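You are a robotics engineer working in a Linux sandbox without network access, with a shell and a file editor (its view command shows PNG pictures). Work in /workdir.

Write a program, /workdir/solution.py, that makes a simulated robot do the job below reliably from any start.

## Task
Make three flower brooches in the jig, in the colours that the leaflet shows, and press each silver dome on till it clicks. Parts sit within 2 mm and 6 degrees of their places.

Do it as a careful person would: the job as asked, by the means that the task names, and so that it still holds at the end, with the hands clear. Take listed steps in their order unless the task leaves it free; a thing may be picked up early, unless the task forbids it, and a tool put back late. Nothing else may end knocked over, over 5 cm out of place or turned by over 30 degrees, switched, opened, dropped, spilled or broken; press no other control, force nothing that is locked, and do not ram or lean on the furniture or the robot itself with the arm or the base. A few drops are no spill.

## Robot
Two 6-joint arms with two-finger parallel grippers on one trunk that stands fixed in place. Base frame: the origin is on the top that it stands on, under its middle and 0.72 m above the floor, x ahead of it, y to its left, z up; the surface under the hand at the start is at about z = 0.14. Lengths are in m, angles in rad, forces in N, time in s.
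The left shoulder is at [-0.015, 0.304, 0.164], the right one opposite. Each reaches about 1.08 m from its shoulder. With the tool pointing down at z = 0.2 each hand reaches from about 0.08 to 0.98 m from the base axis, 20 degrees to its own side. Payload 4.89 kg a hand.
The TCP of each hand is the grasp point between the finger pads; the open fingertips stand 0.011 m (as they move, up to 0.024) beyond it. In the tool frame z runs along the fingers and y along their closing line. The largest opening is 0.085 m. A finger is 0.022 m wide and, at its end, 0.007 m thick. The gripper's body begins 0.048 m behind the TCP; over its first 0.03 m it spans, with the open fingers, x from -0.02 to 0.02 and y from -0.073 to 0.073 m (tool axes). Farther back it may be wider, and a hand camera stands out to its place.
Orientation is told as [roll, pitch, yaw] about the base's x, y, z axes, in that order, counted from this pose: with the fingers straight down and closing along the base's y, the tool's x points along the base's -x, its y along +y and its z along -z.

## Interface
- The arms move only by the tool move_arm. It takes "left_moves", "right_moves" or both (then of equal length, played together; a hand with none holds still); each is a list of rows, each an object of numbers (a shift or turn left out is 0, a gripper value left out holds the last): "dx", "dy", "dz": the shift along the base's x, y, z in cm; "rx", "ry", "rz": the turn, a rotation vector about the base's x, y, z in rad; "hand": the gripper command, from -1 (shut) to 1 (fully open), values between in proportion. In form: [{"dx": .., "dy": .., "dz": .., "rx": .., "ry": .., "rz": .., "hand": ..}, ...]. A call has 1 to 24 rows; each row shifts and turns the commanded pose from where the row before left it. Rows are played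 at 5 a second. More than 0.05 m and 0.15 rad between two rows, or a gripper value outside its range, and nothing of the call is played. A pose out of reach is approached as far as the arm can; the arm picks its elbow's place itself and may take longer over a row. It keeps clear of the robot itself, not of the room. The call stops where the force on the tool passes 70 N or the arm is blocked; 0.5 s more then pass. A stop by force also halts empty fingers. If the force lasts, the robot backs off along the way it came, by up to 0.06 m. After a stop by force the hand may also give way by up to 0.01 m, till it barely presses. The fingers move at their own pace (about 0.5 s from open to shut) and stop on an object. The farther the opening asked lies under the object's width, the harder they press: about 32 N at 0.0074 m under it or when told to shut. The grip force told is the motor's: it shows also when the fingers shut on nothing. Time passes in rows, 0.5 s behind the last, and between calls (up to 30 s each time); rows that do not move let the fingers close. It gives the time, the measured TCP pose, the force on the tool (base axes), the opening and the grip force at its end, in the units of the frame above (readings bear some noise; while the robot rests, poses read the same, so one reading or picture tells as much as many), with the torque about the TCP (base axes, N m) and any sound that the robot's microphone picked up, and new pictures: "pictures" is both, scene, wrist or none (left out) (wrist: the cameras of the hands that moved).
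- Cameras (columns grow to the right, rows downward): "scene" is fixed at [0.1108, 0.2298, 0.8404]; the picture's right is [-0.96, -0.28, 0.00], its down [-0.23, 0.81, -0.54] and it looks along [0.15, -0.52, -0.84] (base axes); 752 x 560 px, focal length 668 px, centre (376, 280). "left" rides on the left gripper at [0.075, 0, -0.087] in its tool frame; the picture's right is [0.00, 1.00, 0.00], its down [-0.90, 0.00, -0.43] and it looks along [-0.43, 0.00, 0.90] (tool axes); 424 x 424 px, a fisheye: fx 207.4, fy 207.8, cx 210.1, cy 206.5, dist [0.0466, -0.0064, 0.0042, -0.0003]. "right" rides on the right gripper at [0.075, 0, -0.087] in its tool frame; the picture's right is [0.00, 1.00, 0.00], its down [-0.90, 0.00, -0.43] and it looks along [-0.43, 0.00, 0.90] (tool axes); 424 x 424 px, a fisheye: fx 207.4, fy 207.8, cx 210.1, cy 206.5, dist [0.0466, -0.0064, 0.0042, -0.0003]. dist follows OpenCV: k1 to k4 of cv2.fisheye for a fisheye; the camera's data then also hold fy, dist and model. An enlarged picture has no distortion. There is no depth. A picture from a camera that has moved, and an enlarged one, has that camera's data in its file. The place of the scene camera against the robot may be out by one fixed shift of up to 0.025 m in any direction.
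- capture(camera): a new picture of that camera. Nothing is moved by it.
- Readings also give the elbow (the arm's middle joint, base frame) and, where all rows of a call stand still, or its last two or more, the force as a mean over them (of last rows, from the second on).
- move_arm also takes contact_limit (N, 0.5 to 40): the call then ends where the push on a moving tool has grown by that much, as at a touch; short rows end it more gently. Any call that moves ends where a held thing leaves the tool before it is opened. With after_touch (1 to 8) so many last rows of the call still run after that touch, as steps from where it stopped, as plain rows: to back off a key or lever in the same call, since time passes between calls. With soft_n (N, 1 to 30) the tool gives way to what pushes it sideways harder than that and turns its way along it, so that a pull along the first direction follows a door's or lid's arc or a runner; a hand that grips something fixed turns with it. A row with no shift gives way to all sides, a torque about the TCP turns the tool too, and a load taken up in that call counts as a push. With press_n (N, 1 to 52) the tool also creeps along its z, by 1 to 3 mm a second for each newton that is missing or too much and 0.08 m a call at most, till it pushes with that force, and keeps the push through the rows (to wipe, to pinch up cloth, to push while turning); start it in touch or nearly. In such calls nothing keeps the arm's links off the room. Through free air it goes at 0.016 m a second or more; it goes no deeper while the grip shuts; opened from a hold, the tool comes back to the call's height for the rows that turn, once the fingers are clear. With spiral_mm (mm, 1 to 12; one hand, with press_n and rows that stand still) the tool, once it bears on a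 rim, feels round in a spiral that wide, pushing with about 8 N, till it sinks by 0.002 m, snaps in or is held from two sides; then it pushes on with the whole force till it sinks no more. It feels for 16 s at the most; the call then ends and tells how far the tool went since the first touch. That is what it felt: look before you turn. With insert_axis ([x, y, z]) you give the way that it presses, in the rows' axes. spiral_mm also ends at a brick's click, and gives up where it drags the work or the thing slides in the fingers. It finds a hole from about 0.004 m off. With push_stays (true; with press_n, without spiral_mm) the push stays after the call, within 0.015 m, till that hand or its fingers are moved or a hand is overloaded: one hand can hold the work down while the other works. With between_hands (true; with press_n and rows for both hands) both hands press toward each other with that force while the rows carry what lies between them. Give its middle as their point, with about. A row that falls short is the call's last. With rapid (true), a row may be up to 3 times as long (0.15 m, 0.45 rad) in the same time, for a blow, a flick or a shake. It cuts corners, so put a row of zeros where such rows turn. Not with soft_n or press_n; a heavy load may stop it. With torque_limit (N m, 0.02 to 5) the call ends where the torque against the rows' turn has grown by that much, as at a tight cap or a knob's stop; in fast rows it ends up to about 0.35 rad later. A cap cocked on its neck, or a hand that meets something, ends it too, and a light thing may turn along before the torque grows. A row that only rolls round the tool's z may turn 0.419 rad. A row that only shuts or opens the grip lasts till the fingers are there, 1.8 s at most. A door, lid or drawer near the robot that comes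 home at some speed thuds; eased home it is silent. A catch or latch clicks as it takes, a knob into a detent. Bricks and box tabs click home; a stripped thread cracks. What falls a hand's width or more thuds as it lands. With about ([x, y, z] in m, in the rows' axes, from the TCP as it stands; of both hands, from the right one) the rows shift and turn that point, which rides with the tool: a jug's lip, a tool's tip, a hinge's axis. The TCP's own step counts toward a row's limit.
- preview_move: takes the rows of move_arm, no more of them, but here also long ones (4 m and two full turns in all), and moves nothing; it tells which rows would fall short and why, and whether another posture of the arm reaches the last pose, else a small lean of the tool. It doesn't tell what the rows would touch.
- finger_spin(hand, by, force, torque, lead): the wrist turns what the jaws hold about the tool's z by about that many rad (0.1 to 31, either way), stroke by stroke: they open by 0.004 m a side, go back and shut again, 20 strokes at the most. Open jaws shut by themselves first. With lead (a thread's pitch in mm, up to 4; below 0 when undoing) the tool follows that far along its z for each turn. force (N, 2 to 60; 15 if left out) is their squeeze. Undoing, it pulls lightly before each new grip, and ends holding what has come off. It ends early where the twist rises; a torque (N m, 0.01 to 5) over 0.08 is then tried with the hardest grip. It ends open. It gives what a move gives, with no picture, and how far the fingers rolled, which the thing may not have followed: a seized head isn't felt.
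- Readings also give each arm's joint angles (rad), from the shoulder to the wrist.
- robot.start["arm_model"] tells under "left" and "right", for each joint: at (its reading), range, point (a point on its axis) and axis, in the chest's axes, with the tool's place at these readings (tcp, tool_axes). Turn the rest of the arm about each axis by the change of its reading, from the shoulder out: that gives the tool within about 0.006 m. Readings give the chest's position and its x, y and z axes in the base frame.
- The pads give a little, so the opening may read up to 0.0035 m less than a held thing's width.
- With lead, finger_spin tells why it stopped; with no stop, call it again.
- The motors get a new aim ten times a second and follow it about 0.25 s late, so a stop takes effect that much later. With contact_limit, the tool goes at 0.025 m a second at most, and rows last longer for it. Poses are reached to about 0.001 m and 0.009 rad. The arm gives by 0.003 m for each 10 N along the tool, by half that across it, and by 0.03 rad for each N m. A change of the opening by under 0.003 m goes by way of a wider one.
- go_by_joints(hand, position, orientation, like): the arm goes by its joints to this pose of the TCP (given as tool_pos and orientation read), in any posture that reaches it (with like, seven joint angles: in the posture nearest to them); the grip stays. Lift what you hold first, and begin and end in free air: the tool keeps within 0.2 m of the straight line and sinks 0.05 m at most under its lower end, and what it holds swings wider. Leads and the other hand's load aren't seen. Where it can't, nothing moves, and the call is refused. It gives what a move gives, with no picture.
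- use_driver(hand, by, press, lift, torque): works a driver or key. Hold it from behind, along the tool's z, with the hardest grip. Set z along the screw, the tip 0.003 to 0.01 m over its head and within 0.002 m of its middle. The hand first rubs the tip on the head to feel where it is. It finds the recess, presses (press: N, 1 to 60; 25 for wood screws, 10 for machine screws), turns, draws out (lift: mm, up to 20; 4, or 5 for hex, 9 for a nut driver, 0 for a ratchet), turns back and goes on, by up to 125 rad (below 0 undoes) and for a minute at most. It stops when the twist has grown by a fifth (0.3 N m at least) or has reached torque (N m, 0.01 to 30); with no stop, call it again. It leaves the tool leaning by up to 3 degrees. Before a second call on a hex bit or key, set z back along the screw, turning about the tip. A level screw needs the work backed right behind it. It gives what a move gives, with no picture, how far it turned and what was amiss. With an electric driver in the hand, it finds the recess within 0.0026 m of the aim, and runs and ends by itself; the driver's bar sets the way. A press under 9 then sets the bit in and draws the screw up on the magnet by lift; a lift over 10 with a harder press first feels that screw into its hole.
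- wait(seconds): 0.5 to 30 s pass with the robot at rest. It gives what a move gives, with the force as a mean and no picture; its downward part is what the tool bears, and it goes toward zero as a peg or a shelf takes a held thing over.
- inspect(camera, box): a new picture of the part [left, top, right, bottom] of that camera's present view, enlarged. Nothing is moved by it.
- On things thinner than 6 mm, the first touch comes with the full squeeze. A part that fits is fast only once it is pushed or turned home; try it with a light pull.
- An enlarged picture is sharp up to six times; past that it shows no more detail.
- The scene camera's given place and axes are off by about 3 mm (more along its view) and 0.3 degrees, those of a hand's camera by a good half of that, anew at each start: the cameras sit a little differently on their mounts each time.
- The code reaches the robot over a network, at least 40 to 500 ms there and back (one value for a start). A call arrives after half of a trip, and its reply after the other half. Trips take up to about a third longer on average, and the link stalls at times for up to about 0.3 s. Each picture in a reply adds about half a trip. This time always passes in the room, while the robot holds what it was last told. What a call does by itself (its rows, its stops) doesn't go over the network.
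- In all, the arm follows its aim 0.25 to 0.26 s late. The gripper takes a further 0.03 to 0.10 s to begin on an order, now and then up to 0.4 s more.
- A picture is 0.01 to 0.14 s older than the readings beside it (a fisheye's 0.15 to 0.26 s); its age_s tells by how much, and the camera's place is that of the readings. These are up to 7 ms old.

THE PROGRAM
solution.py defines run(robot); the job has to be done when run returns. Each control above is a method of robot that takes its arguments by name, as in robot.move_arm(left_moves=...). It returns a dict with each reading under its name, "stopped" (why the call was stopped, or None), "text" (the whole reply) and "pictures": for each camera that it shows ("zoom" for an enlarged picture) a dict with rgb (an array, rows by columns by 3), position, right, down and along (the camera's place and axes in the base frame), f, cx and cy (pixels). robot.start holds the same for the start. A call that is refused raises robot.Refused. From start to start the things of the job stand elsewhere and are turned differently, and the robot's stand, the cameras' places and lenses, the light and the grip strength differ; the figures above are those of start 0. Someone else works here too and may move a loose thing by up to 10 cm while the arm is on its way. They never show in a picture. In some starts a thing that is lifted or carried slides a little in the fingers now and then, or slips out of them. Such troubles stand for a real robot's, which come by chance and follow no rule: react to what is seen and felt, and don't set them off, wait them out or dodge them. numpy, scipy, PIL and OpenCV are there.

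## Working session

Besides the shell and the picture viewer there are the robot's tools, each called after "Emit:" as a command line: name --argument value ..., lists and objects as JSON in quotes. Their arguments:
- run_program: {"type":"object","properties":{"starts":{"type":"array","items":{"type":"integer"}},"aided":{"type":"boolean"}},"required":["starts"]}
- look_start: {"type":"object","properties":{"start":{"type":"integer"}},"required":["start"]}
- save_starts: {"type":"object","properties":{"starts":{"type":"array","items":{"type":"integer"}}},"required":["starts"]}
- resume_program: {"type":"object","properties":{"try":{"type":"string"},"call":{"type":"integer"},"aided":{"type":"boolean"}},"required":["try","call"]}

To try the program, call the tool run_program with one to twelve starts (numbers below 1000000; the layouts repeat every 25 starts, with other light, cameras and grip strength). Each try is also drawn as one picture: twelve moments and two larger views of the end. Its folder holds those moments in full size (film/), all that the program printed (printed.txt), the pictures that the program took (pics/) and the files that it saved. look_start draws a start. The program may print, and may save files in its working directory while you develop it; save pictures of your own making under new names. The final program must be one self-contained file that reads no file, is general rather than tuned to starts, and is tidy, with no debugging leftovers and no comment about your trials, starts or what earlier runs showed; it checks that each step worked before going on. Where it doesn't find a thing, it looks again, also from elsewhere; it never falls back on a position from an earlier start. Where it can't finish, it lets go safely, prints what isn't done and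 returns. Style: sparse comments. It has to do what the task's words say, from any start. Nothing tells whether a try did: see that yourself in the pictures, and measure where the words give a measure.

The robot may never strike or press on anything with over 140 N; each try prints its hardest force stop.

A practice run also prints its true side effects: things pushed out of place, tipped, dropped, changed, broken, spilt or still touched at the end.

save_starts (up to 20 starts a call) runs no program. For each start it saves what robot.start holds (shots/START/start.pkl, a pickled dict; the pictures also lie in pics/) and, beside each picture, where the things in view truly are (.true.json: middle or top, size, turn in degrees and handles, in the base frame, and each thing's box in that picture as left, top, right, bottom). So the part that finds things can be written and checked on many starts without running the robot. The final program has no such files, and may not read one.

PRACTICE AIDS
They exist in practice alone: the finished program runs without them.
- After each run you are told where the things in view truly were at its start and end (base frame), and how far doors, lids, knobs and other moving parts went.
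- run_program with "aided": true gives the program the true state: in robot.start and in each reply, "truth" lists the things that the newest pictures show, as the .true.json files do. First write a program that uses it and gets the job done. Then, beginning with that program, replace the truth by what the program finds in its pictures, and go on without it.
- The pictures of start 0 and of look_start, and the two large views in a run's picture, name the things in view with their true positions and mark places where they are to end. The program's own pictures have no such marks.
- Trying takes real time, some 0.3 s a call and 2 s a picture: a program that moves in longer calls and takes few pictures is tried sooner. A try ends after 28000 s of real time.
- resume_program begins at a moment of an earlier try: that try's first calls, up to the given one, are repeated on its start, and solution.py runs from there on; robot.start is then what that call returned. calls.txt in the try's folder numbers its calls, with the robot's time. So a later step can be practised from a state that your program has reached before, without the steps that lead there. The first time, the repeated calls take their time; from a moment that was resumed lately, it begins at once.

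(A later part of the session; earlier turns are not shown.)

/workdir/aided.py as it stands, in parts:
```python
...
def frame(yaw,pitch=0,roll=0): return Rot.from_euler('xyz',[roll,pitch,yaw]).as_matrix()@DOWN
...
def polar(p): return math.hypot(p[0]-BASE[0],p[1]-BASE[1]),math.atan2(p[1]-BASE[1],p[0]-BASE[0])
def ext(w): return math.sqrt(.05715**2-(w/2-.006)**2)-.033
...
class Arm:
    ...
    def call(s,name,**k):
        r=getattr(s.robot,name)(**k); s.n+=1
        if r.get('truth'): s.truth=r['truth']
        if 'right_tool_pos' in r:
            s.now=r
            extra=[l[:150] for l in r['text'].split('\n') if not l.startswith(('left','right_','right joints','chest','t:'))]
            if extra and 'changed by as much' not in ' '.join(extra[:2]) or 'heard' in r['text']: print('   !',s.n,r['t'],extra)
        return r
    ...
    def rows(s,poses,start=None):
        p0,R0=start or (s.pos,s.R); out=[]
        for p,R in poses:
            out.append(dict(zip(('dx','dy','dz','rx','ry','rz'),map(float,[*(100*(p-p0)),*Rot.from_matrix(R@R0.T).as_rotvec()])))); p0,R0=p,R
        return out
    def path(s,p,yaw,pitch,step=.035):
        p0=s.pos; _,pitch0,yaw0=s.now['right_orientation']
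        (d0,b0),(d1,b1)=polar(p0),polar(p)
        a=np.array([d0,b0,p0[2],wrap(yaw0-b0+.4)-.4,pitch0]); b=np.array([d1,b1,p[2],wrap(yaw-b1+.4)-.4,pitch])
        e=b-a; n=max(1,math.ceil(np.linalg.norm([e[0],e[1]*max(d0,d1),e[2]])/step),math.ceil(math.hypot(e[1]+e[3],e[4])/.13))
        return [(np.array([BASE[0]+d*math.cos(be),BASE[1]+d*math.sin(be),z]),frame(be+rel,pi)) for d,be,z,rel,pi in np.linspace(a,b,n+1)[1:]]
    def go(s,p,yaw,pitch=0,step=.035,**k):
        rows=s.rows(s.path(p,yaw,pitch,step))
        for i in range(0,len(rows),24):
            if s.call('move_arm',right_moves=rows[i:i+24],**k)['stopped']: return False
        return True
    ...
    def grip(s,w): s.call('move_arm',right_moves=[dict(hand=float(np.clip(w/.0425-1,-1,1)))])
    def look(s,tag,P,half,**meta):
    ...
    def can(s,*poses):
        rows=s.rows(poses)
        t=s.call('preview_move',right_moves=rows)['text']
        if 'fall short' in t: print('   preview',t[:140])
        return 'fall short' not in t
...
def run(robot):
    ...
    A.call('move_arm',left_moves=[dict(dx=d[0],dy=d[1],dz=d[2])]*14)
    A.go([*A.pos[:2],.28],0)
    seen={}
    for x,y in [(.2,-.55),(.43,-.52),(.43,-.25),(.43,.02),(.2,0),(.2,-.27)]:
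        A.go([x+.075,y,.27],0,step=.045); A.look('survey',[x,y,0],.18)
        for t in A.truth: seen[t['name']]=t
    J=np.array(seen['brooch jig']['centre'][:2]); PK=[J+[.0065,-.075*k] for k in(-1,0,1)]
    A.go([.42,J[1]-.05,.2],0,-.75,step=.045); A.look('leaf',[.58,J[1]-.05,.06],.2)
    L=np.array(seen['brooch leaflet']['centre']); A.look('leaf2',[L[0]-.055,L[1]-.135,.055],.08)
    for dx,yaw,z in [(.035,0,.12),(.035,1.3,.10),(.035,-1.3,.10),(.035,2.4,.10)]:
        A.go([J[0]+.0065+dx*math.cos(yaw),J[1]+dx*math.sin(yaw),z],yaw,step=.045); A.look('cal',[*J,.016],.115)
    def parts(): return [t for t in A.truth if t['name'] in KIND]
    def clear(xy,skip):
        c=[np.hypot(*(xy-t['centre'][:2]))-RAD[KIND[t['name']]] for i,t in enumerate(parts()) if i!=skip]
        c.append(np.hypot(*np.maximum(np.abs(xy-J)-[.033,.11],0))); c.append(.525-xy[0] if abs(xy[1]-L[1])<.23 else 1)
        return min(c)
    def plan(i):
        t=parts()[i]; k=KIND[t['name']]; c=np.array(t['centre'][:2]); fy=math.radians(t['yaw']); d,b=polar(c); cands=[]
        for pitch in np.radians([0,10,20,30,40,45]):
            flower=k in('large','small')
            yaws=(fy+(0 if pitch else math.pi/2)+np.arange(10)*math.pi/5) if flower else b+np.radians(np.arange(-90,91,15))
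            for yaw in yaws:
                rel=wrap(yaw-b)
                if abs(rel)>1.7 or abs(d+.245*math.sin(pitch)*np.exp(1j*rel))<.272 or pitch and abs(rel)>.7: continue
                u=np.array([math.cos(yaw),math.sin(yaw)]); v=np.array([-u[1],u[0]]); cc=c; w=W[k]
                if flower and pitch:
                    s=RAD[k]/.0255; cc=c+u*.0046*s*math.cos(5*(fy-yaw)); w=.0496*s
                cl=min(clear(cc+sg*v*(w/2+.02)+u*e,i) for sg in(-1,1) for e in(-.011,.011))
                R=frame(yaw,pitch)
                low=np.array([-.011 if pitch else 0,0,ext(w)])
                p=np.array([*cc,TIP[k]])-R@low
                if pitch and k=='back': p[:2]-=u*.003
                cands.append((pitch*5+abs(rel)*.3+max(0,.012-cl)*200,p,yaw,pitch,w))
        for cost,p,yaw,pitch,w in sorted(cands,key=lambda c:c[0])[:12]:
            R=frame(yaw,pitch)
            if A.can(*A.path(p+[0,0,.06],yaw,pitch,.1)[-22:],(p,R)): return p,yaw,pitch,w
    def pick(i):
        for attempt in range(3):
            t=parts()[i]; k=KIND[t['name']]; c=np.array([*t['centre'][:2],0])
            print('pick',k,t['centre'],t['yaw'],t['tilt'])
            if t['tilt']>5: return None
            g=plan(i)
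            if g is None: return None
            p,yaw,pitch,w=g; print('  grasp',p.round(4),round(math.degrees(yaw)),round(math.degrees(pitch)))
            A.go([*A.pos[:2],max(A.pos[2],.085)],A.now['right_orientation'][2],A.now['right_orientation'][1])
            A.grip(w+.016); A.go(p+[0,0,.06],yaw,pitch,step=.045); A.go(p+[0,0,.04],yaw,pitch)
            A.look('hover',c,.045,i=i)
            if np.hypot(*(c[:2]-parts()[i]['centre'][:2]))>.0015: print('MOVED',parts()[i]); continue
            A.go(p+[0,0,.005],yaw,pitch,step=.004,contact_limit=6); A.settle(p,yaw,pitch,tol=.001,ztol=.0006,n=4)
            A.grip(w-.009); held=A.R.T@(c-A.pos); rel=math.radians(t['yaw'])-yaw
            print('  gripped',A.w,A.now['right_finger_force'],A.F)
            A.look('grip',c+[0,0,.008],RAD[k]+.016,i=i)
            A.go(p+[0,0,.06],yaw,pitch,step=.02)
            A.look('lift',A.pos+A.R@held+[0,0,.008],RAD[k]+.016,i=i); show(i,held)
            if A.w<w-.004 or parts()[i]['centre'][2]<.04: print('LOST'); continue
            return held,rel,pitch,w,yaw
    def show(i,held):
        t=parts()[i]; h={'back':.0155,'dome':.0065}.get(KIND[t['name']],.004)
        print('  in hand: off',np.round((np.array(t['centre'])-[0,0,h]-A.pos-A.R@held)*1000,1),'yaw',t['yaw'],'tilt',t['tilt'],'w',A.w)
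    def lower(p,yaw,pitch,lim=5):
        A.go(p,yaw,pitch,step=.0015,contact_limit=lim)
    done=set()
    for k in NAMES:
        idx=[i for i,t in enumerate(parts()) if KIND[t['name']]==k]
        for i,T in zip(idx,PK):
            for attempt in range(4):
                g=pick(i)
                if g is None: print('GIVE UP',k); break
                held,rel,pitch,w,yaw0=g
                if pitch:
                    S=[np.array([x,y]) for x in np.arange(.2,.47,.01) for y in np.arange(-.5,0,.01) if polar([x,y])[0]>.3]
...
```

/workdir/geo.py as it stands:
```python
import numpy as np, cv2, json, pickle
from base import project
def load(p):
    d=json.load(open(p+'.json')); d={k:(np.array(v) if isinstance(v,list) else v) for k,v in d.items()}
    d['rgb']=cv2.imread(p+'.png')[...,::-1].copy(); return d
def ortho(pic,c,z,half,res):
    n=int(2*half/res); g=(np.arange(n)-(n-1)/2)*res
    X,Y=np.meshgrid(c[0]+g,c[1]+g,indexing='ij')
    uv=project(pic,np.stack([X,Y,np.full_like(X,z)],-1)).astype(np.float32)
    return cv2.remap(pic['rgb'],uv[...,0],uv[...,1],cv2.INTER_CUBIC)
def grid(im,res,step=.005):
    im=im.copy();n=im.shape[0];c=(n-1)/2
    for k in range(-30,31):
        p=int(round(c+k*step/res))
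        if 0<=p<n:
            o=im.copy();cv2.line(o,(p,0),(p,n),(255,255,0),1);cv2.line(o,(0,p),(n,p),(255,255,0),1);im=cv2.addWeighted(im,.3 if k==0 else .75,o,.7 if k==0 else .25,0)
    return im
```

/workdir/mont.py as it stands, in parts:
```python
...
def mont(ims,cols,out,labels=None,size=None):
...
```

Emit:
run_program --starts '[17]' --aided true

```text
start 17: the program ran to its end; ended at 556 s after 405 calls; force stops 0; side effects: none; picture: runs/008_start17/film.png
truly, at the start (base frame, m): brooch back middle [0.221, -0.431, 0.016], turned 37.0 degrees; large flower button middle [0.406, -0.15, 0.004], turned -118.0 degrees; small flower button middle [0.418, -0.489, 0.004], turned 179.0 degrees; brooch back middle [0.105, -0.277, 0.016], turned -112.0 degrees; large flower button middle [0.178, -0.216, 0.004], turned 44.0 degrees; small flower button middle [0.464, -0.272, 0.004], turned 129.0 degrees; brooch back middle [0.475, -0.446, 0.016], turned 160.0 degrees; large flower button middle [0.308, -0.12, 0.004], turned 55.0 degrees; small flower button middle [0.132, -0.507, 0.004], turned -96.0 degrees; centre dome middle [0.484, -0.188, 0.006], turned -54.0 degrees; centre dome middle [0.19, -0.549, 0.006], turned -31.0 degrees; centre dome middle [0.262, -0.502, 0.006], turned -4.0 degrees; press spindle middle [0.425, 0.095, 0.044], turned -180.0 degrees; thumb nut middle [0.41, 0.0, 0.008], turned -180.0 degrees; spindle block middle [0.425, 0.095, 0.02], turned -90.0 degrees; thumb nut middle [0.335, 0.0, 0.008], turned -180.0 degrees
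truly, at the end (base frame, m): brooch back middle [0.335, -0.281, 0.026], turned 36.0 degrees; large flower button middle [0.333, -0.281, 0.023], turned -163.0 degrees; small flower button middle [0.334, -0.281, 0.031], turned -161.0 degrees; brooch back middle [0.334, -0.355, 0.026], turned 179.0 degrees; large flower button middle [0.335, -0.356, 0.023], turned -18.0 degrees; small flower button middle [0.333, -0.355, 0.031], turned 126.0 degrees; brooch back middle [0.333, -0.43, 0.026], turned 168.0 degrees; large flower button middle [0.334, -0.431, 0.023], turned -19.0 degrees; small flower button middle [0.132, -0.507, 0.004], turned -96.0 degrees; centre dome middle [0.335, -0.281, 0.041], turned -82.0 degrees; centre dome middle [0.334, -0.355, 0.041], turned 13.0 degrees; centre dome middle [0.333, -0.43, 0.041], turned 18.0 degrees; brooch jig middle [0.327, -0.355, 0.008], turned -90.0 degrees; press bridge middle [0.42, 0.425, 0.01], turned -90.0 degrees; brooch leaflet middle [0.626, -0.357, 0.133], turned -91.0 degrees; ram plate middle [0.335, 0.425, 0.006], turned -90.0 degrees
et the robot's body; short by 0.014 m and 0.087 rad; another posture of the
   preview right hand would fall short: row 8 (row 8: the arm would meet the robot's body; short by 0.053 m and 0.0 rad; another posture of the arm rea
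GIVE UP small
pick dome [0.484, -0.188, 0.006] -54.0 0
  grasp [ 0.484  -0.188   0.0256] 29 0
    settle [[-0.2, 1.5, -5.6], [0.4, 0.3, 0.6]]
  gripped 0.0174 26.9 [0.9 0.5 0.2]
  in hand: off [ 0.4 -0.2  0.3] yaw -54.0 tilt 0 w 0.0174
  in hand: off [ 0.6 -0.4  0.6] yaw -82.0 tilt 1 w 0.0174
    settle [[0.3, -0.2, -1.2], [0.6, -0.8, -0.6], [-0.2, 0.1, 0.4]]
  in hand: off [ 0.2 -0.9 -0.1] yaw -82.0 tilt 1 w 0.0174
  in [-0.6  0.3 37.9] False
   ! 310 429.5 ['heard: snap']
  seat [ 1.  -0.  34.4] False [-2.7  0.6 10.4]
  RESULT dome [ 1.5 -1. ] 0.041 8 0
pick dome [0.19, -0.549, 0.006] -31.0 0
  grasp [ 0.1918 -0.5508  0.0279] -45 30
    settle [[-0.4, 0.8, -5.0], [1.1, -0.1, -0.5], [-0.3, -0.6, 0.1]]
  gripped 0.0179 25.5 [-0.1 -0.9  1.1]
  in hand: off [ 0.2 -0.1 -0. ] yaw -32.0 tilt 0 w 0.0179
  in hand: off [0.8 0.4 0.2] yaw -1.0 tilt 0 w 0.0179
  set down [-0.   0.4  0.1]
pick dome [0.39, -0.499, 0.006] -1.0 0
  grasp [ 0.39   -0.499   0.0256] -13 0
    settle [[-1.8, -0.3, -6.2], [0.1, 0.1, -0.1]]
  gripped 0.0175 25.6 [0.  0.5 0.1]
  in hand: off [ 0.2 -0.8 -0.2] yaw -1.0 tilt 0 w 0.0175
  in hand: off [ 0.4 -0.4 -0.2] yaw 12.0 tilt 0 w 0.0175
    settle [[0.9, 0.1, -1.2], [0.2, -0.4, -0.3]]
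  in hand: off [ 0.7 -0.3  0.2] yaw 13.0 tilt 0 w 0.0175
  in [ 0.1 -0.9 37.5] False
   ! 355 491.2 ['heard: snap']
  seat [ 0.4 -0.2 34.1] False [-2.  -1.6 12. ]
  RESULT dome [0.5 0. ] 0.041 31 0
pick dome [0.262, -0.502, 0.006] -4.0 0
  grasp [ 0.2601 -0.5012  0.0279] -22 20
    settle [[-0.6, -0.3, -3.3], [0.4, -0.0, 0.5]]
  gripped 0.0179 25.0 [ 0.2 -0.5  0.5]
  in hand: off [-0.4  0.1  0.4] yaw -4.0 tilt 0 w 0.0179
  in hand: off [-0.  -0.9  1.2] yaw 4.0 tilt 0 w 0.0179
  set down [ 1.5 -0.8 -0.2]
pick dome [0.392, -0.501, 0.006] 4.0 0
  grasp [ 0.392  -0.501   0.0256] -14 0
    settle [[-0.7, 0.1, -4.0], [0.4, 0.2, -0.0]]
  gripped 0.0176 24.4 [0.  0.4 1. ]
  in hand: off [-0.  -0.6  0.3] yaw 4.0 tilt 1 w 0.0176
  in hand: off [-0.5 -0.5 -0.3] yaw 18.0 tilt 0 w 0.0176
    settle [[0.2, 1.1, -1.1], [0.6, 0.0, -0.0], [-0.1, 0.0, 0.1]]
  in hand: off [-0.7  0.   0.6] yaw 18.0 tilt 0 w 0.0176
  in [ 0.   0.2 37.5] False
   ! 400 549.3 ['heard: snap']
  seat [ 0.   0.1 34.4] False [ 0.6 -0.5 10.6]
  RESULT dome [-0.5  0. ] 0.041 -36 0
```

```bash
cd /workdir; grep -v settle runs/008_start17/printed.txt | head -120 | cut -c1-160 | grep -E "pick|grasp|RESULT|preview|seat|!|set down|gripped"; cat > data.py <<'E'
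import pickle,glob
from geo import load
def shots(run,tags=None):
    d=glob.glob(f'/workdir/runs/{run:03d}_*')[0]
    for e in pickle.load(open(d+'/log.pkl','rb')):
        if tags is None or e['tag'] in tags:
            e['pic']=load(f"{d}/pics/{e['n']:03d}_zoom"); yield e
E
python3 -c "
from data import *;from mont import mont
mont([e['pic']['rgb'][...,::-1] for e in shots(8,['survey','leaf','leaf2','cal'])],4,'v/a.png')"
```

```text
pick back [0.221, -0.431, 0.016] 37.0 0
  grasp [ 0.2205 -0.431   0.0373] -4 30
  gripped 0.0062 31.7 [-0.7 -0.2  1.7]
  set down [0.7 0.1 0.1]
pick back [0.411, -0.421, 0.016] 41.0 0
  grasp [ 0.411  -0.421   0.0351] 0 0
  gripped 0.0058 31.7 [ 0.1 -0.4  0.1]
  seat [ 0.4 -0.4 10. ] True [ 0.3 -0.2 -0.4]
  RESULT back [-0.5 -0. ] 0.026 -14 0
pick back [0.105, -0.277, 0.016] -112.0 0
  grasp [ 0.1049 -0.2775  0.0373] 73 30
  gripped 0.0061 32.1 [-0.1 -0.1 -0.2]
  set down [ 0.1 -1.3 -0.1]
pick back [0.21, -0.151, 0.016] -123.0 0
  grasp [ 0.21   -0.151   0.0351] 61 0
  gripped 0.006 31.6 [ 0.   0.5 -0.7]
  seat [ 0.2 -0.7 10.1] True [0.  0.4 0.6]
  RESULT back [-0.5 -1. ] 0.026 -23 0
pick back [0.475, -0.446, 0.016] 160.0 0
  grasp [ 0.475  -0.446   0.0351] -4 0
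  gripped 0.006 31.9 [-0.1 -1.8  0.4]
  seat [ 0.5 -0.5 10.1] True [-1.4  1.6  0.6]
  RESULT back [ 0.5 -1. ] 0.026 -34 0
pick large [0.406, -0.15, 0.004] -118.0 0
  grasp [ 0.406 -0.15   0.022] 44 0
  gripped 0.0476 33.2 [-0.8  0.1 -0.3]
  seat [-1.4 -0.4 18.9] True [ 0.5 -0.1  0.5]
  RESULT large [-1.5 -0. ] 0.023 0 0
pick large [0.16, -0.132, 0.004] 55.0 0
  grasp [ 0.16  -0.132  0.022] 433 0
  gripped 0.0477 27.5 [-0.3  0.   0.5]
  seat [ 1.5 -1.3 19. ] True [0.1 0.2 1.5]
  RESULT large [1.5 0. ] 0.023 0 0
pick large [0.308, -0.12, 0.004] 55.0 0
  grasp [ 0.308 -0.12   0.022] 397 0
  gripped 0.048 27.5 [ 0.2 -0.8 -1. ]
  seat [ 0.7  0.5 19. ] True [-0.1  0.1  2. ]
  RESULT large [0.5 0. ] 0.023 0 0
pick small [0.418, -0.489, 0.004] 179.0 0
  grasp [ 0.418 -0.489  0.024] 341 0
  gripped 0.0332 28.2 [ 0.5 -0.5  0.4]
  seat [ 0.2  0.  29.5] True [0.2 0.5 0.7]
  RESULT small [-0.5 -0. ] 0.031 0 0
pick small [0.464, -0.272, 0.004] 129.0 0
  grasp [ 0.464 -0.272  0.024] 363 0
  gripped 0.0332 26.7 [ 0.4 -0.4  0.4]
   ! 260 367.9 ['stopped in row 4 (right hand): the held thing left the tool; the commanded pose is now the measured one']
pick small [0.462, -0.271, 0.004] 129.0 0
  grasp [ 0.462 -0.271  0.024] 363 0
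   ! 263 370.2 ['stopped in row 1 (right hand): the held thing left the tool; the commanded pose is now the measured one']
  gripped 0.0335 27.5 [-0.9 -0.3  0.3]
  seat [ 0.9 -1.2 30.4] True [-0.6  0.8  0.9]
  RESULT small [0.5 0. ] 0.031 0 0
pick small [0.132, -0.507, 0.004] -96.0 0
   preview right hand would fall short: row 11, 12 (row 11: the arm would meet the robot's body; short by 0.014 m and 0.087 rad; another posture of the
   preview right hand would fall short: row 8 (row 8: the arm would meet the robot's body; short by 0.053 m and 0.0 rad; another posture of the arm rea
pick dome [0.484, -0.188, 0.006] -54.0 0
  grasp [ 0.484  -0.188   0.0256] 29 0
  gripped 0.0174 26.9 [0.9 0.5 0.2]
   ! 310 429.5 ['heard: snap']
  seat [ 1.  -0.  34.4] False [-2.7  0.6 10.4]
  RESULT dome [ 1.5 -1. ] 0.041 8 0
pick dome [0.19, -0.549, 0.006] -31.0 0
  grasp [ 0.1918 -0.5508  0.0279] -45 30
  gripped 0.0179 25.5 [-0.1 -0.9  1.1]
  set down [-0.   0.4  0.1]
pick dome [0.39, -0.499, 0.006] -1.0 0
  grasp [ 0.39   -0.499   0.0256] -13 0
  gripped 0.0175 25.6 [0.  0.5 0.1]
   ! 355 491.2 ['heard: snap']
  seat [ 0.4 -0.2 34.1] False [-2.  -1.6 12. ]Traceback (most recent call last):
  File "<string>", line 3, in <module>
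    mont([e['pic']['rgb'][...,::-1] for e in shots(8,['survey','leaf','leaf2','cal'])],4,'v/a.png')
                                             ~~~~~^^^^^^^^^^^^^^^^^^^^^^^^^^^^^^^^^^^
  File "/workdir/data.py", line 7, in shots
    e['pic']=load(f"{d}/pics/{e['n']:03d}_zoom"); yield e
             ~~~~^^^^^^^^^^^^^^^^^^^^^^^^^^^^^^^
  File "/workdir/geo.py", line 4, in load
    d=json.load(open(p+'.json')); d={k:(np.array(v) if isinstance(v,list) else v) for k,v in d.items()}
                ~~~~^^^^^^^^^^^
FileNotFoundError: [Errno 2] No such file or directory: '/workdir/runs/008_start17/pics/004_zoom.json'
```

View /workdir/v/a.png

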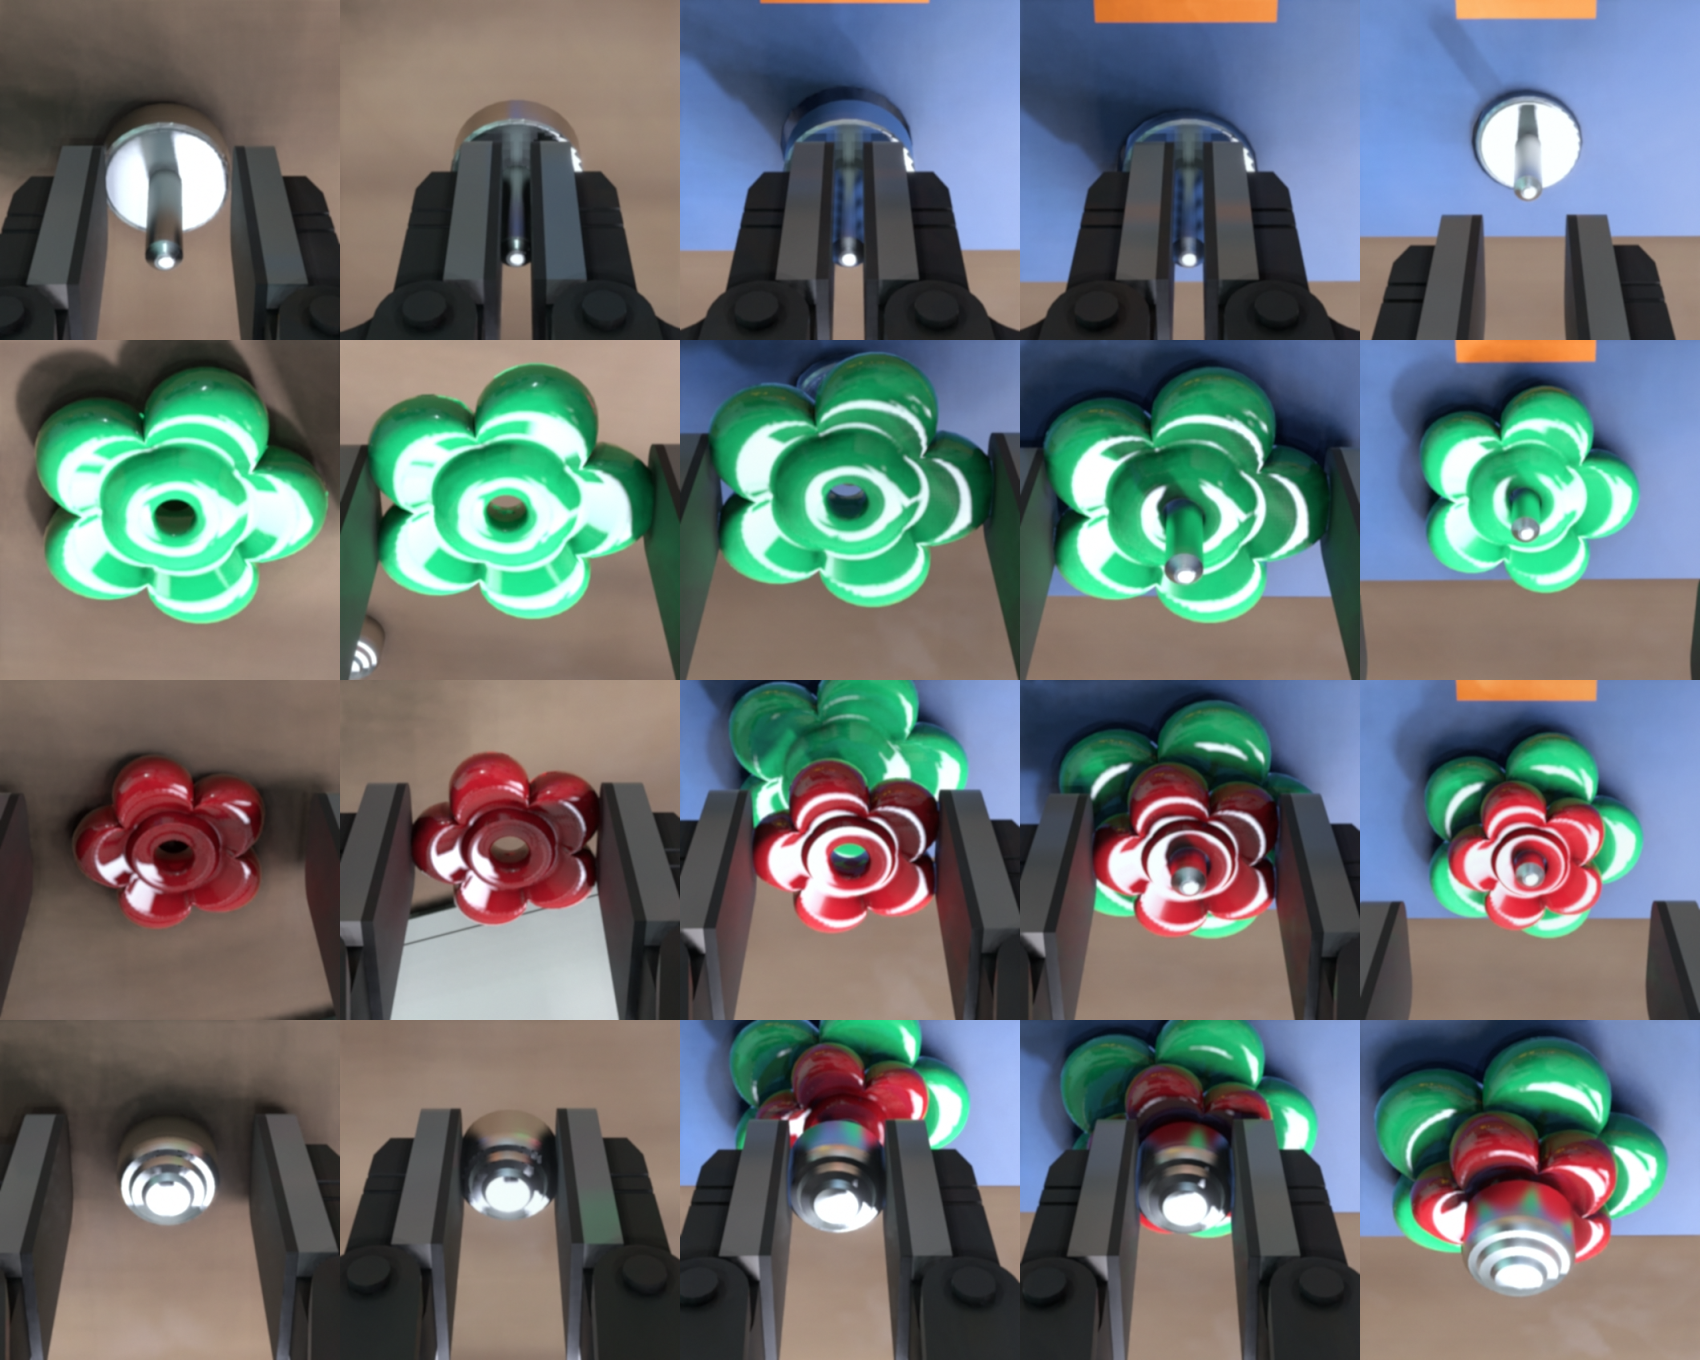

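```bash
cd /workdir; ls runs/008_start17/pics | grep png | tr '\n' ' '; python3 -c "
import pickle
print([(e['n'],e['tag']) for e in pickle.load(open('runs/008_start17/log.pkl','rb'))][:30])"; grep -n -A12 "pick large \[0.406" runs/008_start17/printed.txt | cut -c1-150; grep -A22 "pick small \[0.464" runs/008_start17/printed.txt | cut -c1-150; grep -B3 -A3 "pick large \[0.16" runs/008_start17/printed.txt
```

```text
000_left.png 000_right.png 000_scene.png 005_zoom.png 007_zoom.png 010_zoom.png 012_zoom.png 015_zoom.png 017_zoom.png 020_zoom.png 021_zoom.png 023_zoom.png 026_zoom.png 029_zoom.png 033_zoom.png 041_zoom.png 046_zoom.png 048_zoom.png 051_zoom.png 057_zoom.png 064_zoom.png 069_zoom.png 071_zoom.png 074_zoom.png 075_zoom.png 082_zoom.png 090_zoom.png 097_zoom.png 102_zoom.png 104_zoom.png 106_zoom.png 112_zoom.png 119_zoom.png 124_zoom.png 126_zoom.png 129_zoom.png 130_zoom.png 134_zoom.png 141_zoom.png 148_zoom.png 152_zoom.png 155_zoom.png 157_zoom.png 158_zoom.png 162_zoom.png 169_zoom.png 176_zoom.png 180_zoom.png 182_zoom.png 185_zoom.png 186_zoom.png 191_zoom.png 198_zoom.png 204_zoom.png 209_zoom.png 211_zoom.png 213_zoom.png 214_zoom.png 221_zoom.png 227_zoom.png 234_zoom.png 240_zoom.png 243_zoom.png 245_zoom.png 246_zoom.png 250_zoom.png 257_zoom.png 263_zoom.png 267_zoom.png 270_zoom.png 272_zoom.png 273_zoom.png 278_zoom.png 285_zoom.png 291_zoom.png 297_zoom.png 300_zoom.png 306_zoom.png 311_zoom.png 313_zoom.png 315_zoom.png 316_zoom.png 320_zoom.png 326_zoom.png 334_zoom.png 339_zoom.png 341_zoom.png 343_zoom.png 344_zoom.png 349_zoom.png 356_zoom.png 362_zoom.png 367_zoom.png 369_zoom.png 371_zoom.png 377_zoom.png 383_zoom.png 387_zoom.png 389_zoom.png 392_zoom.png 393_zoom.png 397_zoom.png 403_zoom.png 409_zoom.png 414_zoom.png 416_zoom.png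 418_zoom.png 423_zoom.png 429_zoom.png 433_zoom.png 436_zoom.png 438_zoom.png 439_zoom.png 444_zoom.png 450_zoom.png [(4, 'survey'), (6, 'survey'), (8, 'survey'), (10, 'survey'), (12, 'survey'), (14, 'survey'), (16, 'leaf'), (17, 'leaf2'), (19, 'cal'), (21, 'cal'), (23, 'cal'), (26, 'cal'), (32, 'hover'), (36, 'grip'), (38, 'lift'), (40, 'carry'), (45, 'setdown'), (51, 'hover'), (55, 'grip'), (57, 'lift'), (59, 'target'), (60, 'carry'), (66, 'above'), (72, 'done'), (78, 'hover'), (82, 'grip'), (84, 'lift'), (86, 'carry'), (91, 'setdown'), (97, 'hover')]
48:pick large [0.406, -0.15, 0.004] -118.0 0
49-  grasp [ 0.406 -0.15   0.022] 44 0
50-    settle [[0.7, 1.9, -3.8], [-0.3, -0.7, -0.5]]
51-  gripped 0.0476 33.2 [-0.8  0.1 -0.3]
52-  in hand: off [-0.6  0.5  0.8] yaw -118.0 tilt 1 w 0.0476
53-  in hand: off [ 0.1  0.5 -0.1] yaw -162.0 tilt 1 w 0.0476
54-    settle [[0.1, 0.2, -1.5], [0.4, -1.0, 0.9], [0.2, -0.1, -0.1]]
55-  in hand: off [-0.2  0.8 -0.1] yaw -162.0 tilt 0 w 0.0476
56-  in [ 0.8 -0.8 37.7] False
57-  seat [-1.4 -0.4 18.9] True [ 0.5 -0.1  0.5]
58-  RESULT large [-1.5 -0. ] 0.023 0 0
59-pick large [0.16, -0.132, 0.004] 55.0 0
60-  grasp [ 0.16  -0.132  0.022] 433 0
pick small [0.464, -0.272, 0.004] 129.0 0
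  grasp [ 0.464 -0.272  0.024] 363 0
    settle [[-0.7, 0.5, -4.2], [-0.1, 0.0, 1.2], [-0.1, 0.1, -0.6], [-0.2, 0.0, -0.4]]
  gripped 0.0332 26.7 [ 0.4 -0.4  0.4]
   ! 260 367.9 ['stopped in row 4 (right hand): the held thing left the tool; the commanded pose is now the measured one']
  in hand: off [ -0.9   1.3 -60.3] yaw 129.0 tilt 0 w 0.0242
LOST
pick small [0.462, -0.271, 0.004] 129.0 0
  grasp [ 0.462 -0.271  0.024] 363 0
   ! 263 370.2 ['stopped in row 1 (right hand): the held thing left the tool; the commanded pose is now the measured one']
    settle [[0.0, -1.2, -6.4], [0.2, 0.0, 1.0], [0.2, -0.2, -0.5]]
  gripped 0.0335 27.5 [-0.9 -0.3  0.3]
  in hand: off [-0.4  2.   0.1] yaw 129.0 tilt 0 w 0.0335
  in hand: off [-0.5  2.  -3.4] yaw 126.0 tilt 1 w 0.0335
    settle [[-0.2, -0.1, -0.6]]
  in hand: off [-0.8  1.9 -3.6] yaw 126.0 tilt 0 w 0.0335
  in [ 0.7 -0.2 37.3] False
  seat [ 0.9 -1.2 30.4] True [-0.6  0.8  0.9]
  RESULT small [0.5 0. ] 0.031 0 0
pick small [0.132, -0.507, 0.004] -96.0 0
   preview right hand would fall short: row 11, 12 (row 11: the arm would meet the robot's body; short by 0.014 m and 0.087 rad; another posture of th
   preview right hand would fall short: row 8 (row 8: the arm would meet the robot's body; short by 0.053 m and 0.0 rad; another posture of the arm re
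GIVE UP small
  in [ 0.8 -0.8 37.7] False
  seat [-1.4 -0.4 18.9] True [ 0.5 -0.1  0.5]
  RESULT large [-1.5 -0. ] 0.023 0 0
pick large [0.16, -0.132, 0.004] 55.0 0
  grasp [ 0.16  -0.132  0.022] 433 0
    settle [[-0.9, 0.0, -3.8], [0.4, -0.3, -0.5]]
  gripped 0.0477 27.5 [-0.3  0.   0.5]
```

```bash
cd /workdir; cat > data.py <<'E'
import pickle,glob
from geo import load
def shots(run,tags=None):
    d=glob.glob(f'/workdir/runs/{run:03d}_*')[0]
    fs=sorted(glob.glob(d+'/pics/*_zoom.png'),key=lambda f:int(f.split('/')[-1].split('_')[0]))
    for e,f in zip(pickle.load(open(d+'/log.pkl','rb')),fs):
        if tags is None or e['tag'] in tags:
            e['pic']=load(f[:-4]); e['run']=run; yield e
E
rm v/a.png; python3 -c "
from data import *;from mont import mont
mont([e['pic']['rgb'][...,::-1] for e in shots(8,['survey','leaf','leaf2','cal'])],4,'v/a.png')
E=[e for e in shots(8) if 250<e['n']<285]
mont([e['pic']['rgb'][...,::-1] for e in E],5,'v/b.png',[e['tag'] for e in E],size=300)"
```

```text
(no output)
```

View /workdir/v/a.png

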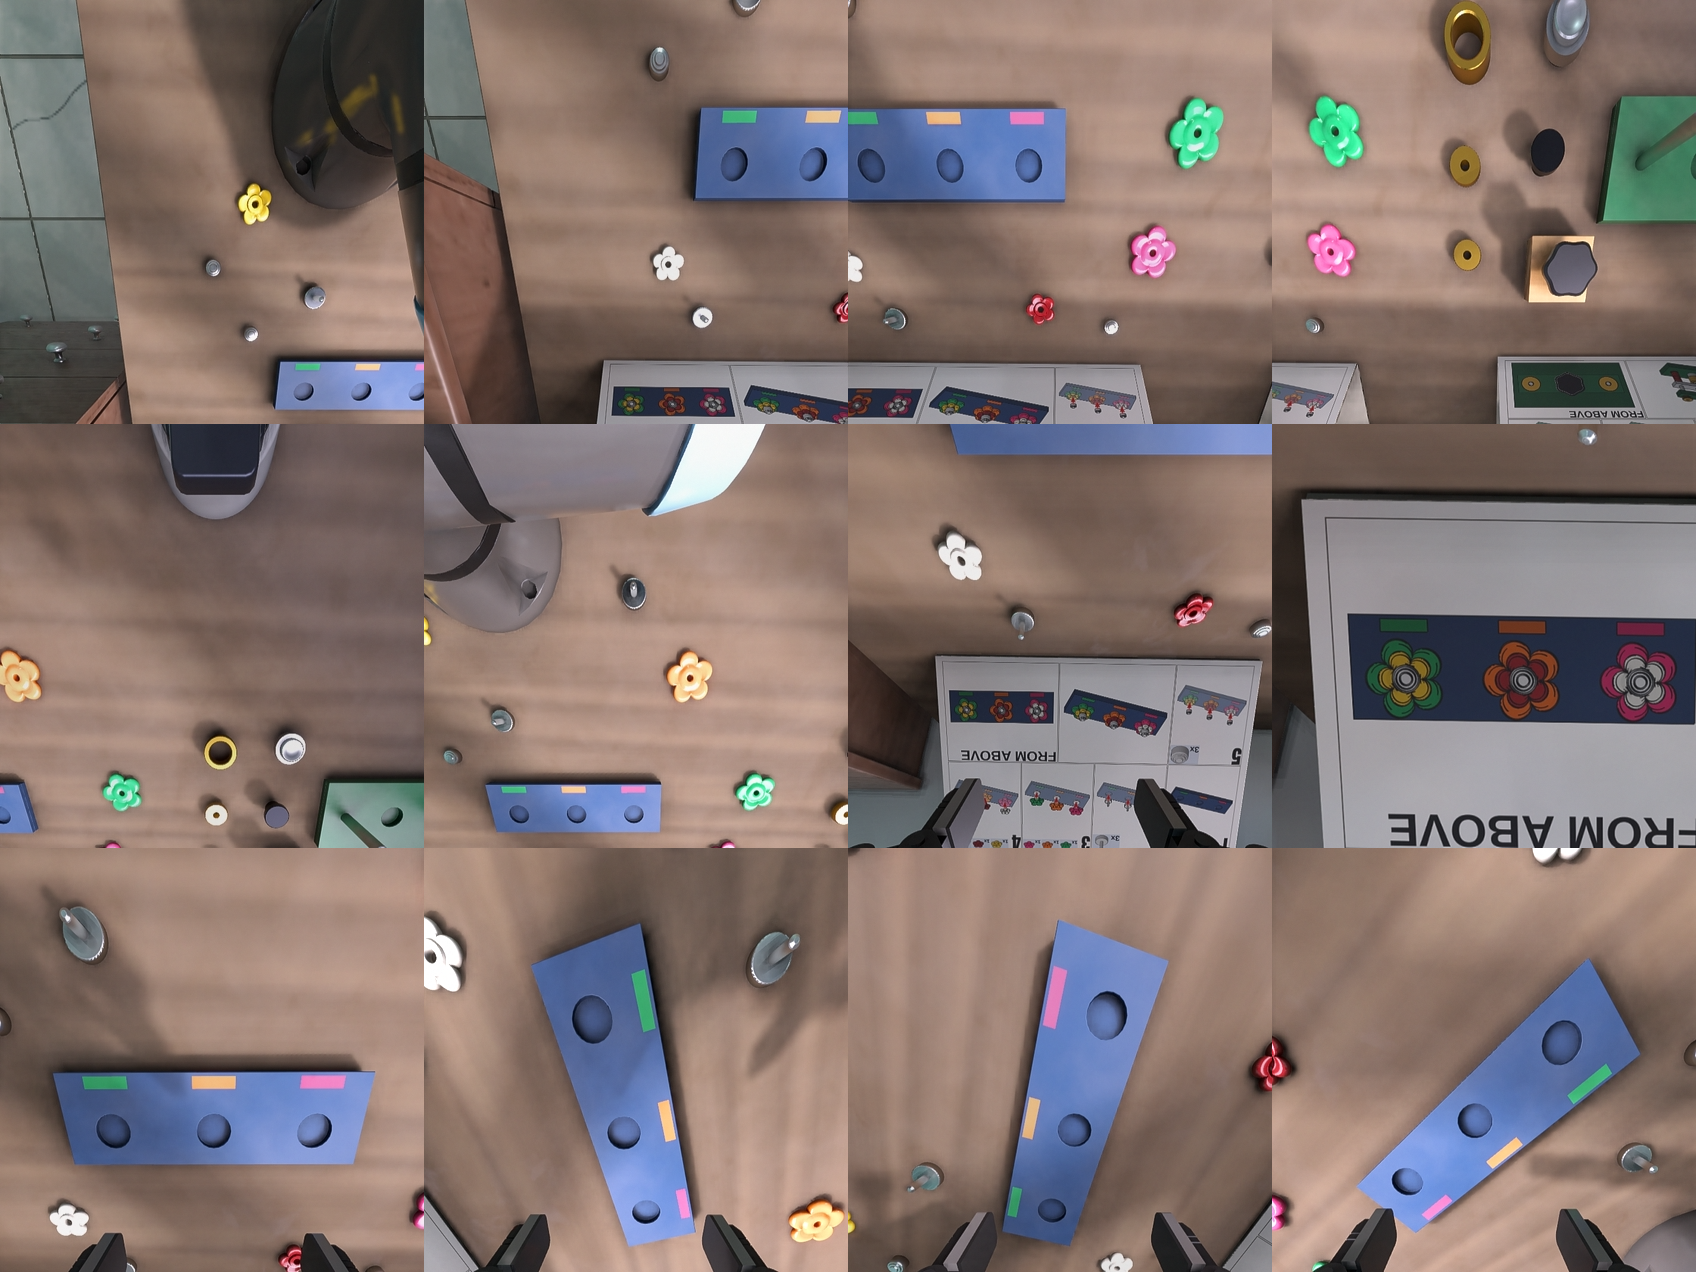

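View /workdir/v/b.png

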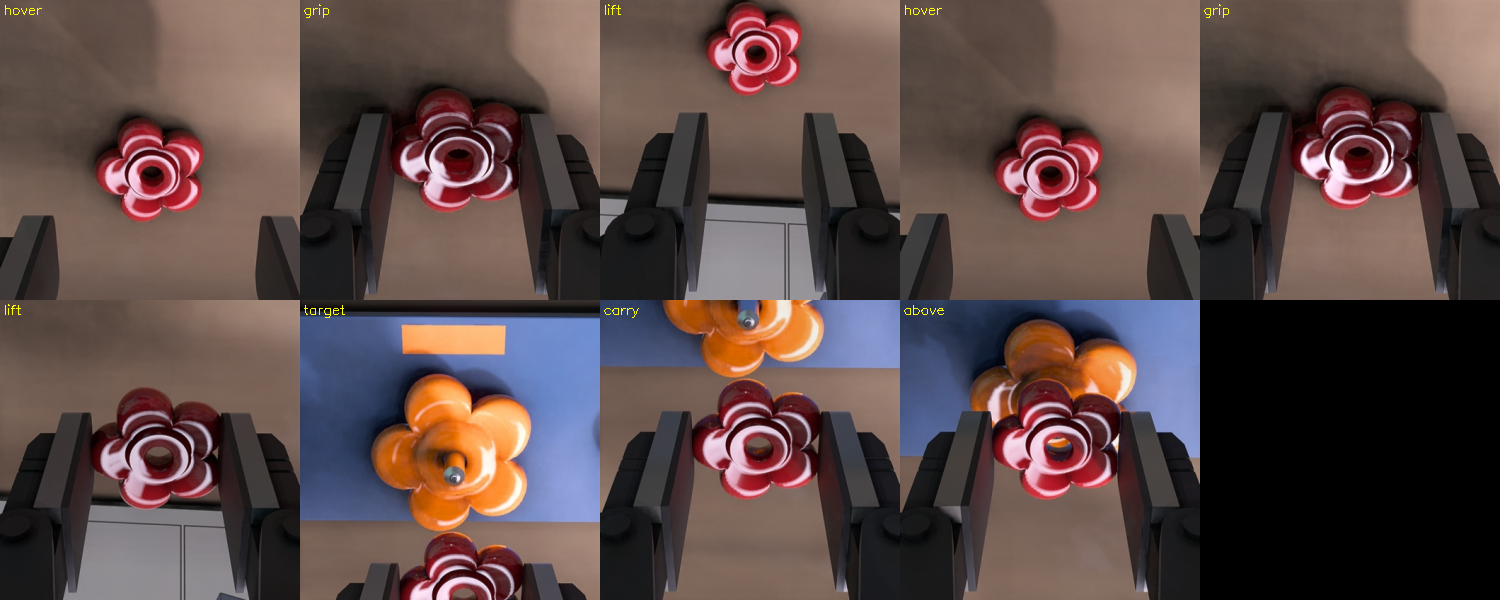

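```bash
cd /workdir; sed '/^def run/,$d' aided.py > solution.py; cat >> solution.py <<'E'
def run(robot):
    A=Arm(robot)
    A.go([*A.pos[:2],.28],0); A.go([.34,-.42,.15],0); A.grip(.05)
    def short(t):
        m=re.search(r'short: row ([\d, ]+)',t)
        return [int(v)-1 for v in m.group(1).replace(',',' ').split()] if m else []
    rels=np.radians(np.arange(-50,51,10))
    for d in(.105,.115,.13,.15):
      for up,out in((0,0),(.03,0),(.06,.0),(.06,.04)):
        line=[]
        for pitch in np.radians([30,35,40,45,50] if d<.12 else [20,25,30,35,40]):
            P=[]
            for rel in rels:
                R=frame(rel,pitch); p=np.array([.06+d,-.42,.001])-R@[-.011,0,ext(.035)]
                P.append((p+[out*math.cos(rel),out*math.sin(rel),up],R))
            s=short(robot.preview_move(right_moves=A.rows(P))['text'])
            line.append('%d %s'%(round(math.degrees(pitch)),''.join('#' if i in s else '.' for i in range(len(P)))))
        print(d,up,out,' '.join(line))
    print(robot.preview_move(right_moves=[dict(dz=1)]).keys())
    A.go([.33,-.42,.04],0); print(A.pos)
    A.go([.2,-.42,.04],0); print(A.pos,A.now['stopped'])
    A.call('move_arm',right_moves=[dict(dx=2)]); print(A.pos)
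E
```

```text
(no output)
```

Emit:
run_program --starts '[13]' --aided true

```text
start 13: the program ran to its end; ended at 28 s after 87 calls; force stops 0; side effects: none; picture: runs/009_start13/film.png
truly, at the start (base frame, m): brooch back middle [0.251, -0.322, 0.016], turned -79.0 degrees; large flower button middle [0.431, -0.191, 0.004], turned -4.0 degrees; small flower button middle [0.118, -0.214, 0.004], turned 64.0 degrees; brooch back middle [0.082, -0.314, 0.016], turned 162.0 degrees; large flower button middle [0.184, 0.028, 0.004], turned -110.0 degrees; small flower button middle [0.316, -0.49, 0.004], turned 85.0 degrees; brooch back middle [0.371, -0.412, 0.016], turned 17.0 degrees; large flower button middle [0.284, -0.026, 0.004], turned 136.0 degrees; small flower button middle [0.179, -0.51, 0.004], turned -127.0 degrees; centre dome middle [0.239, -0.229, 0.006], turned 60.0 degrees; centre dome middle [0.17, -0.231, 0.006], turned -76.0 degrees; centre dome middle [0.485, -0.036, 0.006], turned -2.0 degrees; top chest drawer middle [0.473, -0.87, 0.014], slid to 0.0 (shut 0.0, open 0.313); thumb nut middle [0.41, 0.1, 0.008], turned -180.0 degrees; thumb nut middle [0.335, 0.1, 0.008], turned -180.0 degrees; hand vacuum middle [0.63, -0.869, 0.216], turned -86.0 degrees
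truly, at the end (base frame, m): brooch back middle [0.251, -0.322, 0.016], turned -79.0 degrees; large flower button middle [0.431, -0.191, 0.004], turned -4.0 degrees; small flower button middle [0.118, -0.214, 0.004], turned 64.0 degrees; brooch back middle [0.082, -0.314, 0.016], turned 162.0 degrees; large flower button middle [0.184, 0.028, 0.004], turned -110.0 degrees; small flower button middle [0.316, -0.49, 0.004], turned 85.0 degrees; brooch back middle [0.371, -0.412, 0.016], turned 17.0 degrees; large flower button middle [0.284, -0.026, 0.004], turned 136.0 degrees; small flower button middle [0.179, -0.51, 0.004], turned -127.0 degrees; centre dome middle [0.239, -0.229, 0.006], turned 60.0 degrees; centre dome middle [0.17, -0.231, 0.006], turned -76.0 degrees; centre dome middle [0.485, -0.036, 0.006], turned -2.0 degrees; brooch jig middle [0.327, -0.255, 0.008], turned -90.0 degrees; brooch leaflet middle [0.62, -0.248, 0.133], turned -92.0 degrees; thumb nut middle [0.41, 0.1, 0.008], turned -180.0 degrees; thumb nut middle [0.335, 0.1, 0.008], turned -180.0 degrees
truly, parts that move: top chest drawer slides from 0 (shut) to 313 (open) mm: 0 at the start, 0 to 0 on the way, 0 at the end
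0.105 0 0 30 ########### 35 ########### 40 ######..### 45 ######...## 50 ###########
0.105 0.03 0 30 ########### 35 ########### 40 ########### 45 ########### 50 ###########
0.105 0.06 0.0 30 ########### 35 ########### 40 ########### 45 ######.#### 50 #######.###
0.105 0.06 0.04 30 ##......... 35 #.......... 40 ........... 45 ........... 50 ...........
0.115 0 0 30 ########### 35 #####....## 40 ####......# 45 ###.......# 50 ###........
0.115 0.03 0 30 ########### 35 ######.#### 40 ######.#### 45 #######.### 50 ###########
0.115 0.06 0.0 30 ########### 35 ######..### 40 #####...### 45 #####....## 50 #####....##
0.115 0.06 0.04 30 ##......... 35 ........... 40 ........... 45 ........... 50 ...........
0.13 0 0 20 ########### 25 ########### 30 ######...## 35 ####....... 40 ###........
0.13 0.03 0 20 ########### 25 ########### 30 #####....## 35 ####......# 40 ###.......#
0.13 0.06 0.0 20 ########### 25 ########### 30 ####......# 35 ###........ 40 ##.........
0.13 0.06 0.04 20 ####....... 25 ##......... 30 ........... 35 ........... 40 ...........
0.15 0 0 20 ########### 25 ######...## 30 ####....... 35 ###........ 40 #..........
0.15 0.03 0 20 #######...# 25 #####...... 30 ####....... 35 ##......... 40 #..........
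0.15 0.06 0.0 20 ######.#### 25 ####....... 30 ###........ 35 #.......... 40 ...........
0.15 0.06 0.04 20 ##......... 25 ........... 30 ........... 35 ........... 40 ...........
dict_keys(['stopped', 'text', 'every row is in reach', 'truth', 'pictures'])
[ 0.3296 -0.4197  0.0409]
   ! 5 26.5 ["right hand out of reach, approached as far as the arm can: row 2 (row 2: the arm would meet the robot's body; short by 0.032 m and 0.0 rad)"]
[ 0.2986 -0.4195  0.0406] None
[ 0.3181 -0.4185  0.0405]
```

```bash
cd /workdir; python3 - <<'E'
s=open('aided.py').read()
s=s.replace("if abs(rel)>1.7 or abs(d+.245*math.sin(pitch)*np.exp(1j*rel))<.272 or pitch and abs(rel)>.7: continue",
 "if abs(rel)>1.7 or abs(d+.245*math.sin(pitch)*np.exp(1j*(rel-(.3 if pitch else 0))))<.268 or pitch and abs(rel-.3)>.7: continue")
s=s.replace("for pitch in np.radians([0,10,20,30,40,45]):","for pitch in np.radians([0,15,25,35,45]):")
s=s.replace("cands.append((pitch*5+abs(rel)*.3+","cands.append((pitch*3+abs(rel-(.3 if pitch else 0))*.3+")
s=s.replace("if A.can(*A.path(p+[0,0,.06],yaw,pitch,.1)[-22:],(p,R)): return","if A.can(*[(p+up(h,yaw,pitch),R) for h in(.06,.04,.02,.01,0)]): return")
s=s.replace("def run(robot):","def up(h,yaw,pitch): return h*np.array([.85*math.tan(pitch)*math.cos(yaw),.85*math.tan(pitch)*math.sin(yaw),1])\nVIS=True\ndef run(robot):")
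s=s.replace("A.grip(w+.016); A.go(p+[0,0,.06],yaw,pitch,step=.045); A.go(p+[0,0,.04],yaw,pitch)","A.grip(w+.016); A.go(p+up(.06,yaw,pitch),yaw,pitch,step=.045)")
s=s.replace("A.go([*A.pos[:2],max(A.pos[2],.085)],A.now['right_orientation'][2],A.now['right_orientation'][1])","")
s=s.replace("            A.look('hover',c,.045,i=i)\n","            A.look('hover',c,.045,i=i)\n            if VIS: return\n")
s=s.replace("A.go(p+[0,0,.005],yaw,pitch,step=.004,contact_limit=6)","A.go(p+up(.03,yaw,pitch),yaw,pitch); A.go(p+up(.003,yaw,pitch),yaw,pitch,step=.004,contact_limit=6)")
s=s.replace("A.go(p+[0,0,.06],yaw,pitch,step=.02)","A.go(p+up(.06,yaw,pitch),yaw,pitch,step=.02)")
s=s.replace("    done=set()\n","    if VIS:\n        for i in sorted(range(12),key=lambda i:polar(parts()[i]['centre'])[1]): pick(i)\n        return\n")
s=s.replace("[L[0]-.055,L[1]-.135,.055],.08)","[L[0]-.055,L[1]-.125,.055],.09)")
s=s.replace("DOWN=np","import builtins\ndef print(*a):\n    with open('out.txt','a') as f: builtins.print(*a,file=f)\nDOWN=np",1)
s=s.replace("            if g is None: return None\n","            if g is None: print('NO PLAN'); return None\n")
open('aided.py','w').write(s)
E
cp aided.py solution.py
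```

```text
(no output)
```

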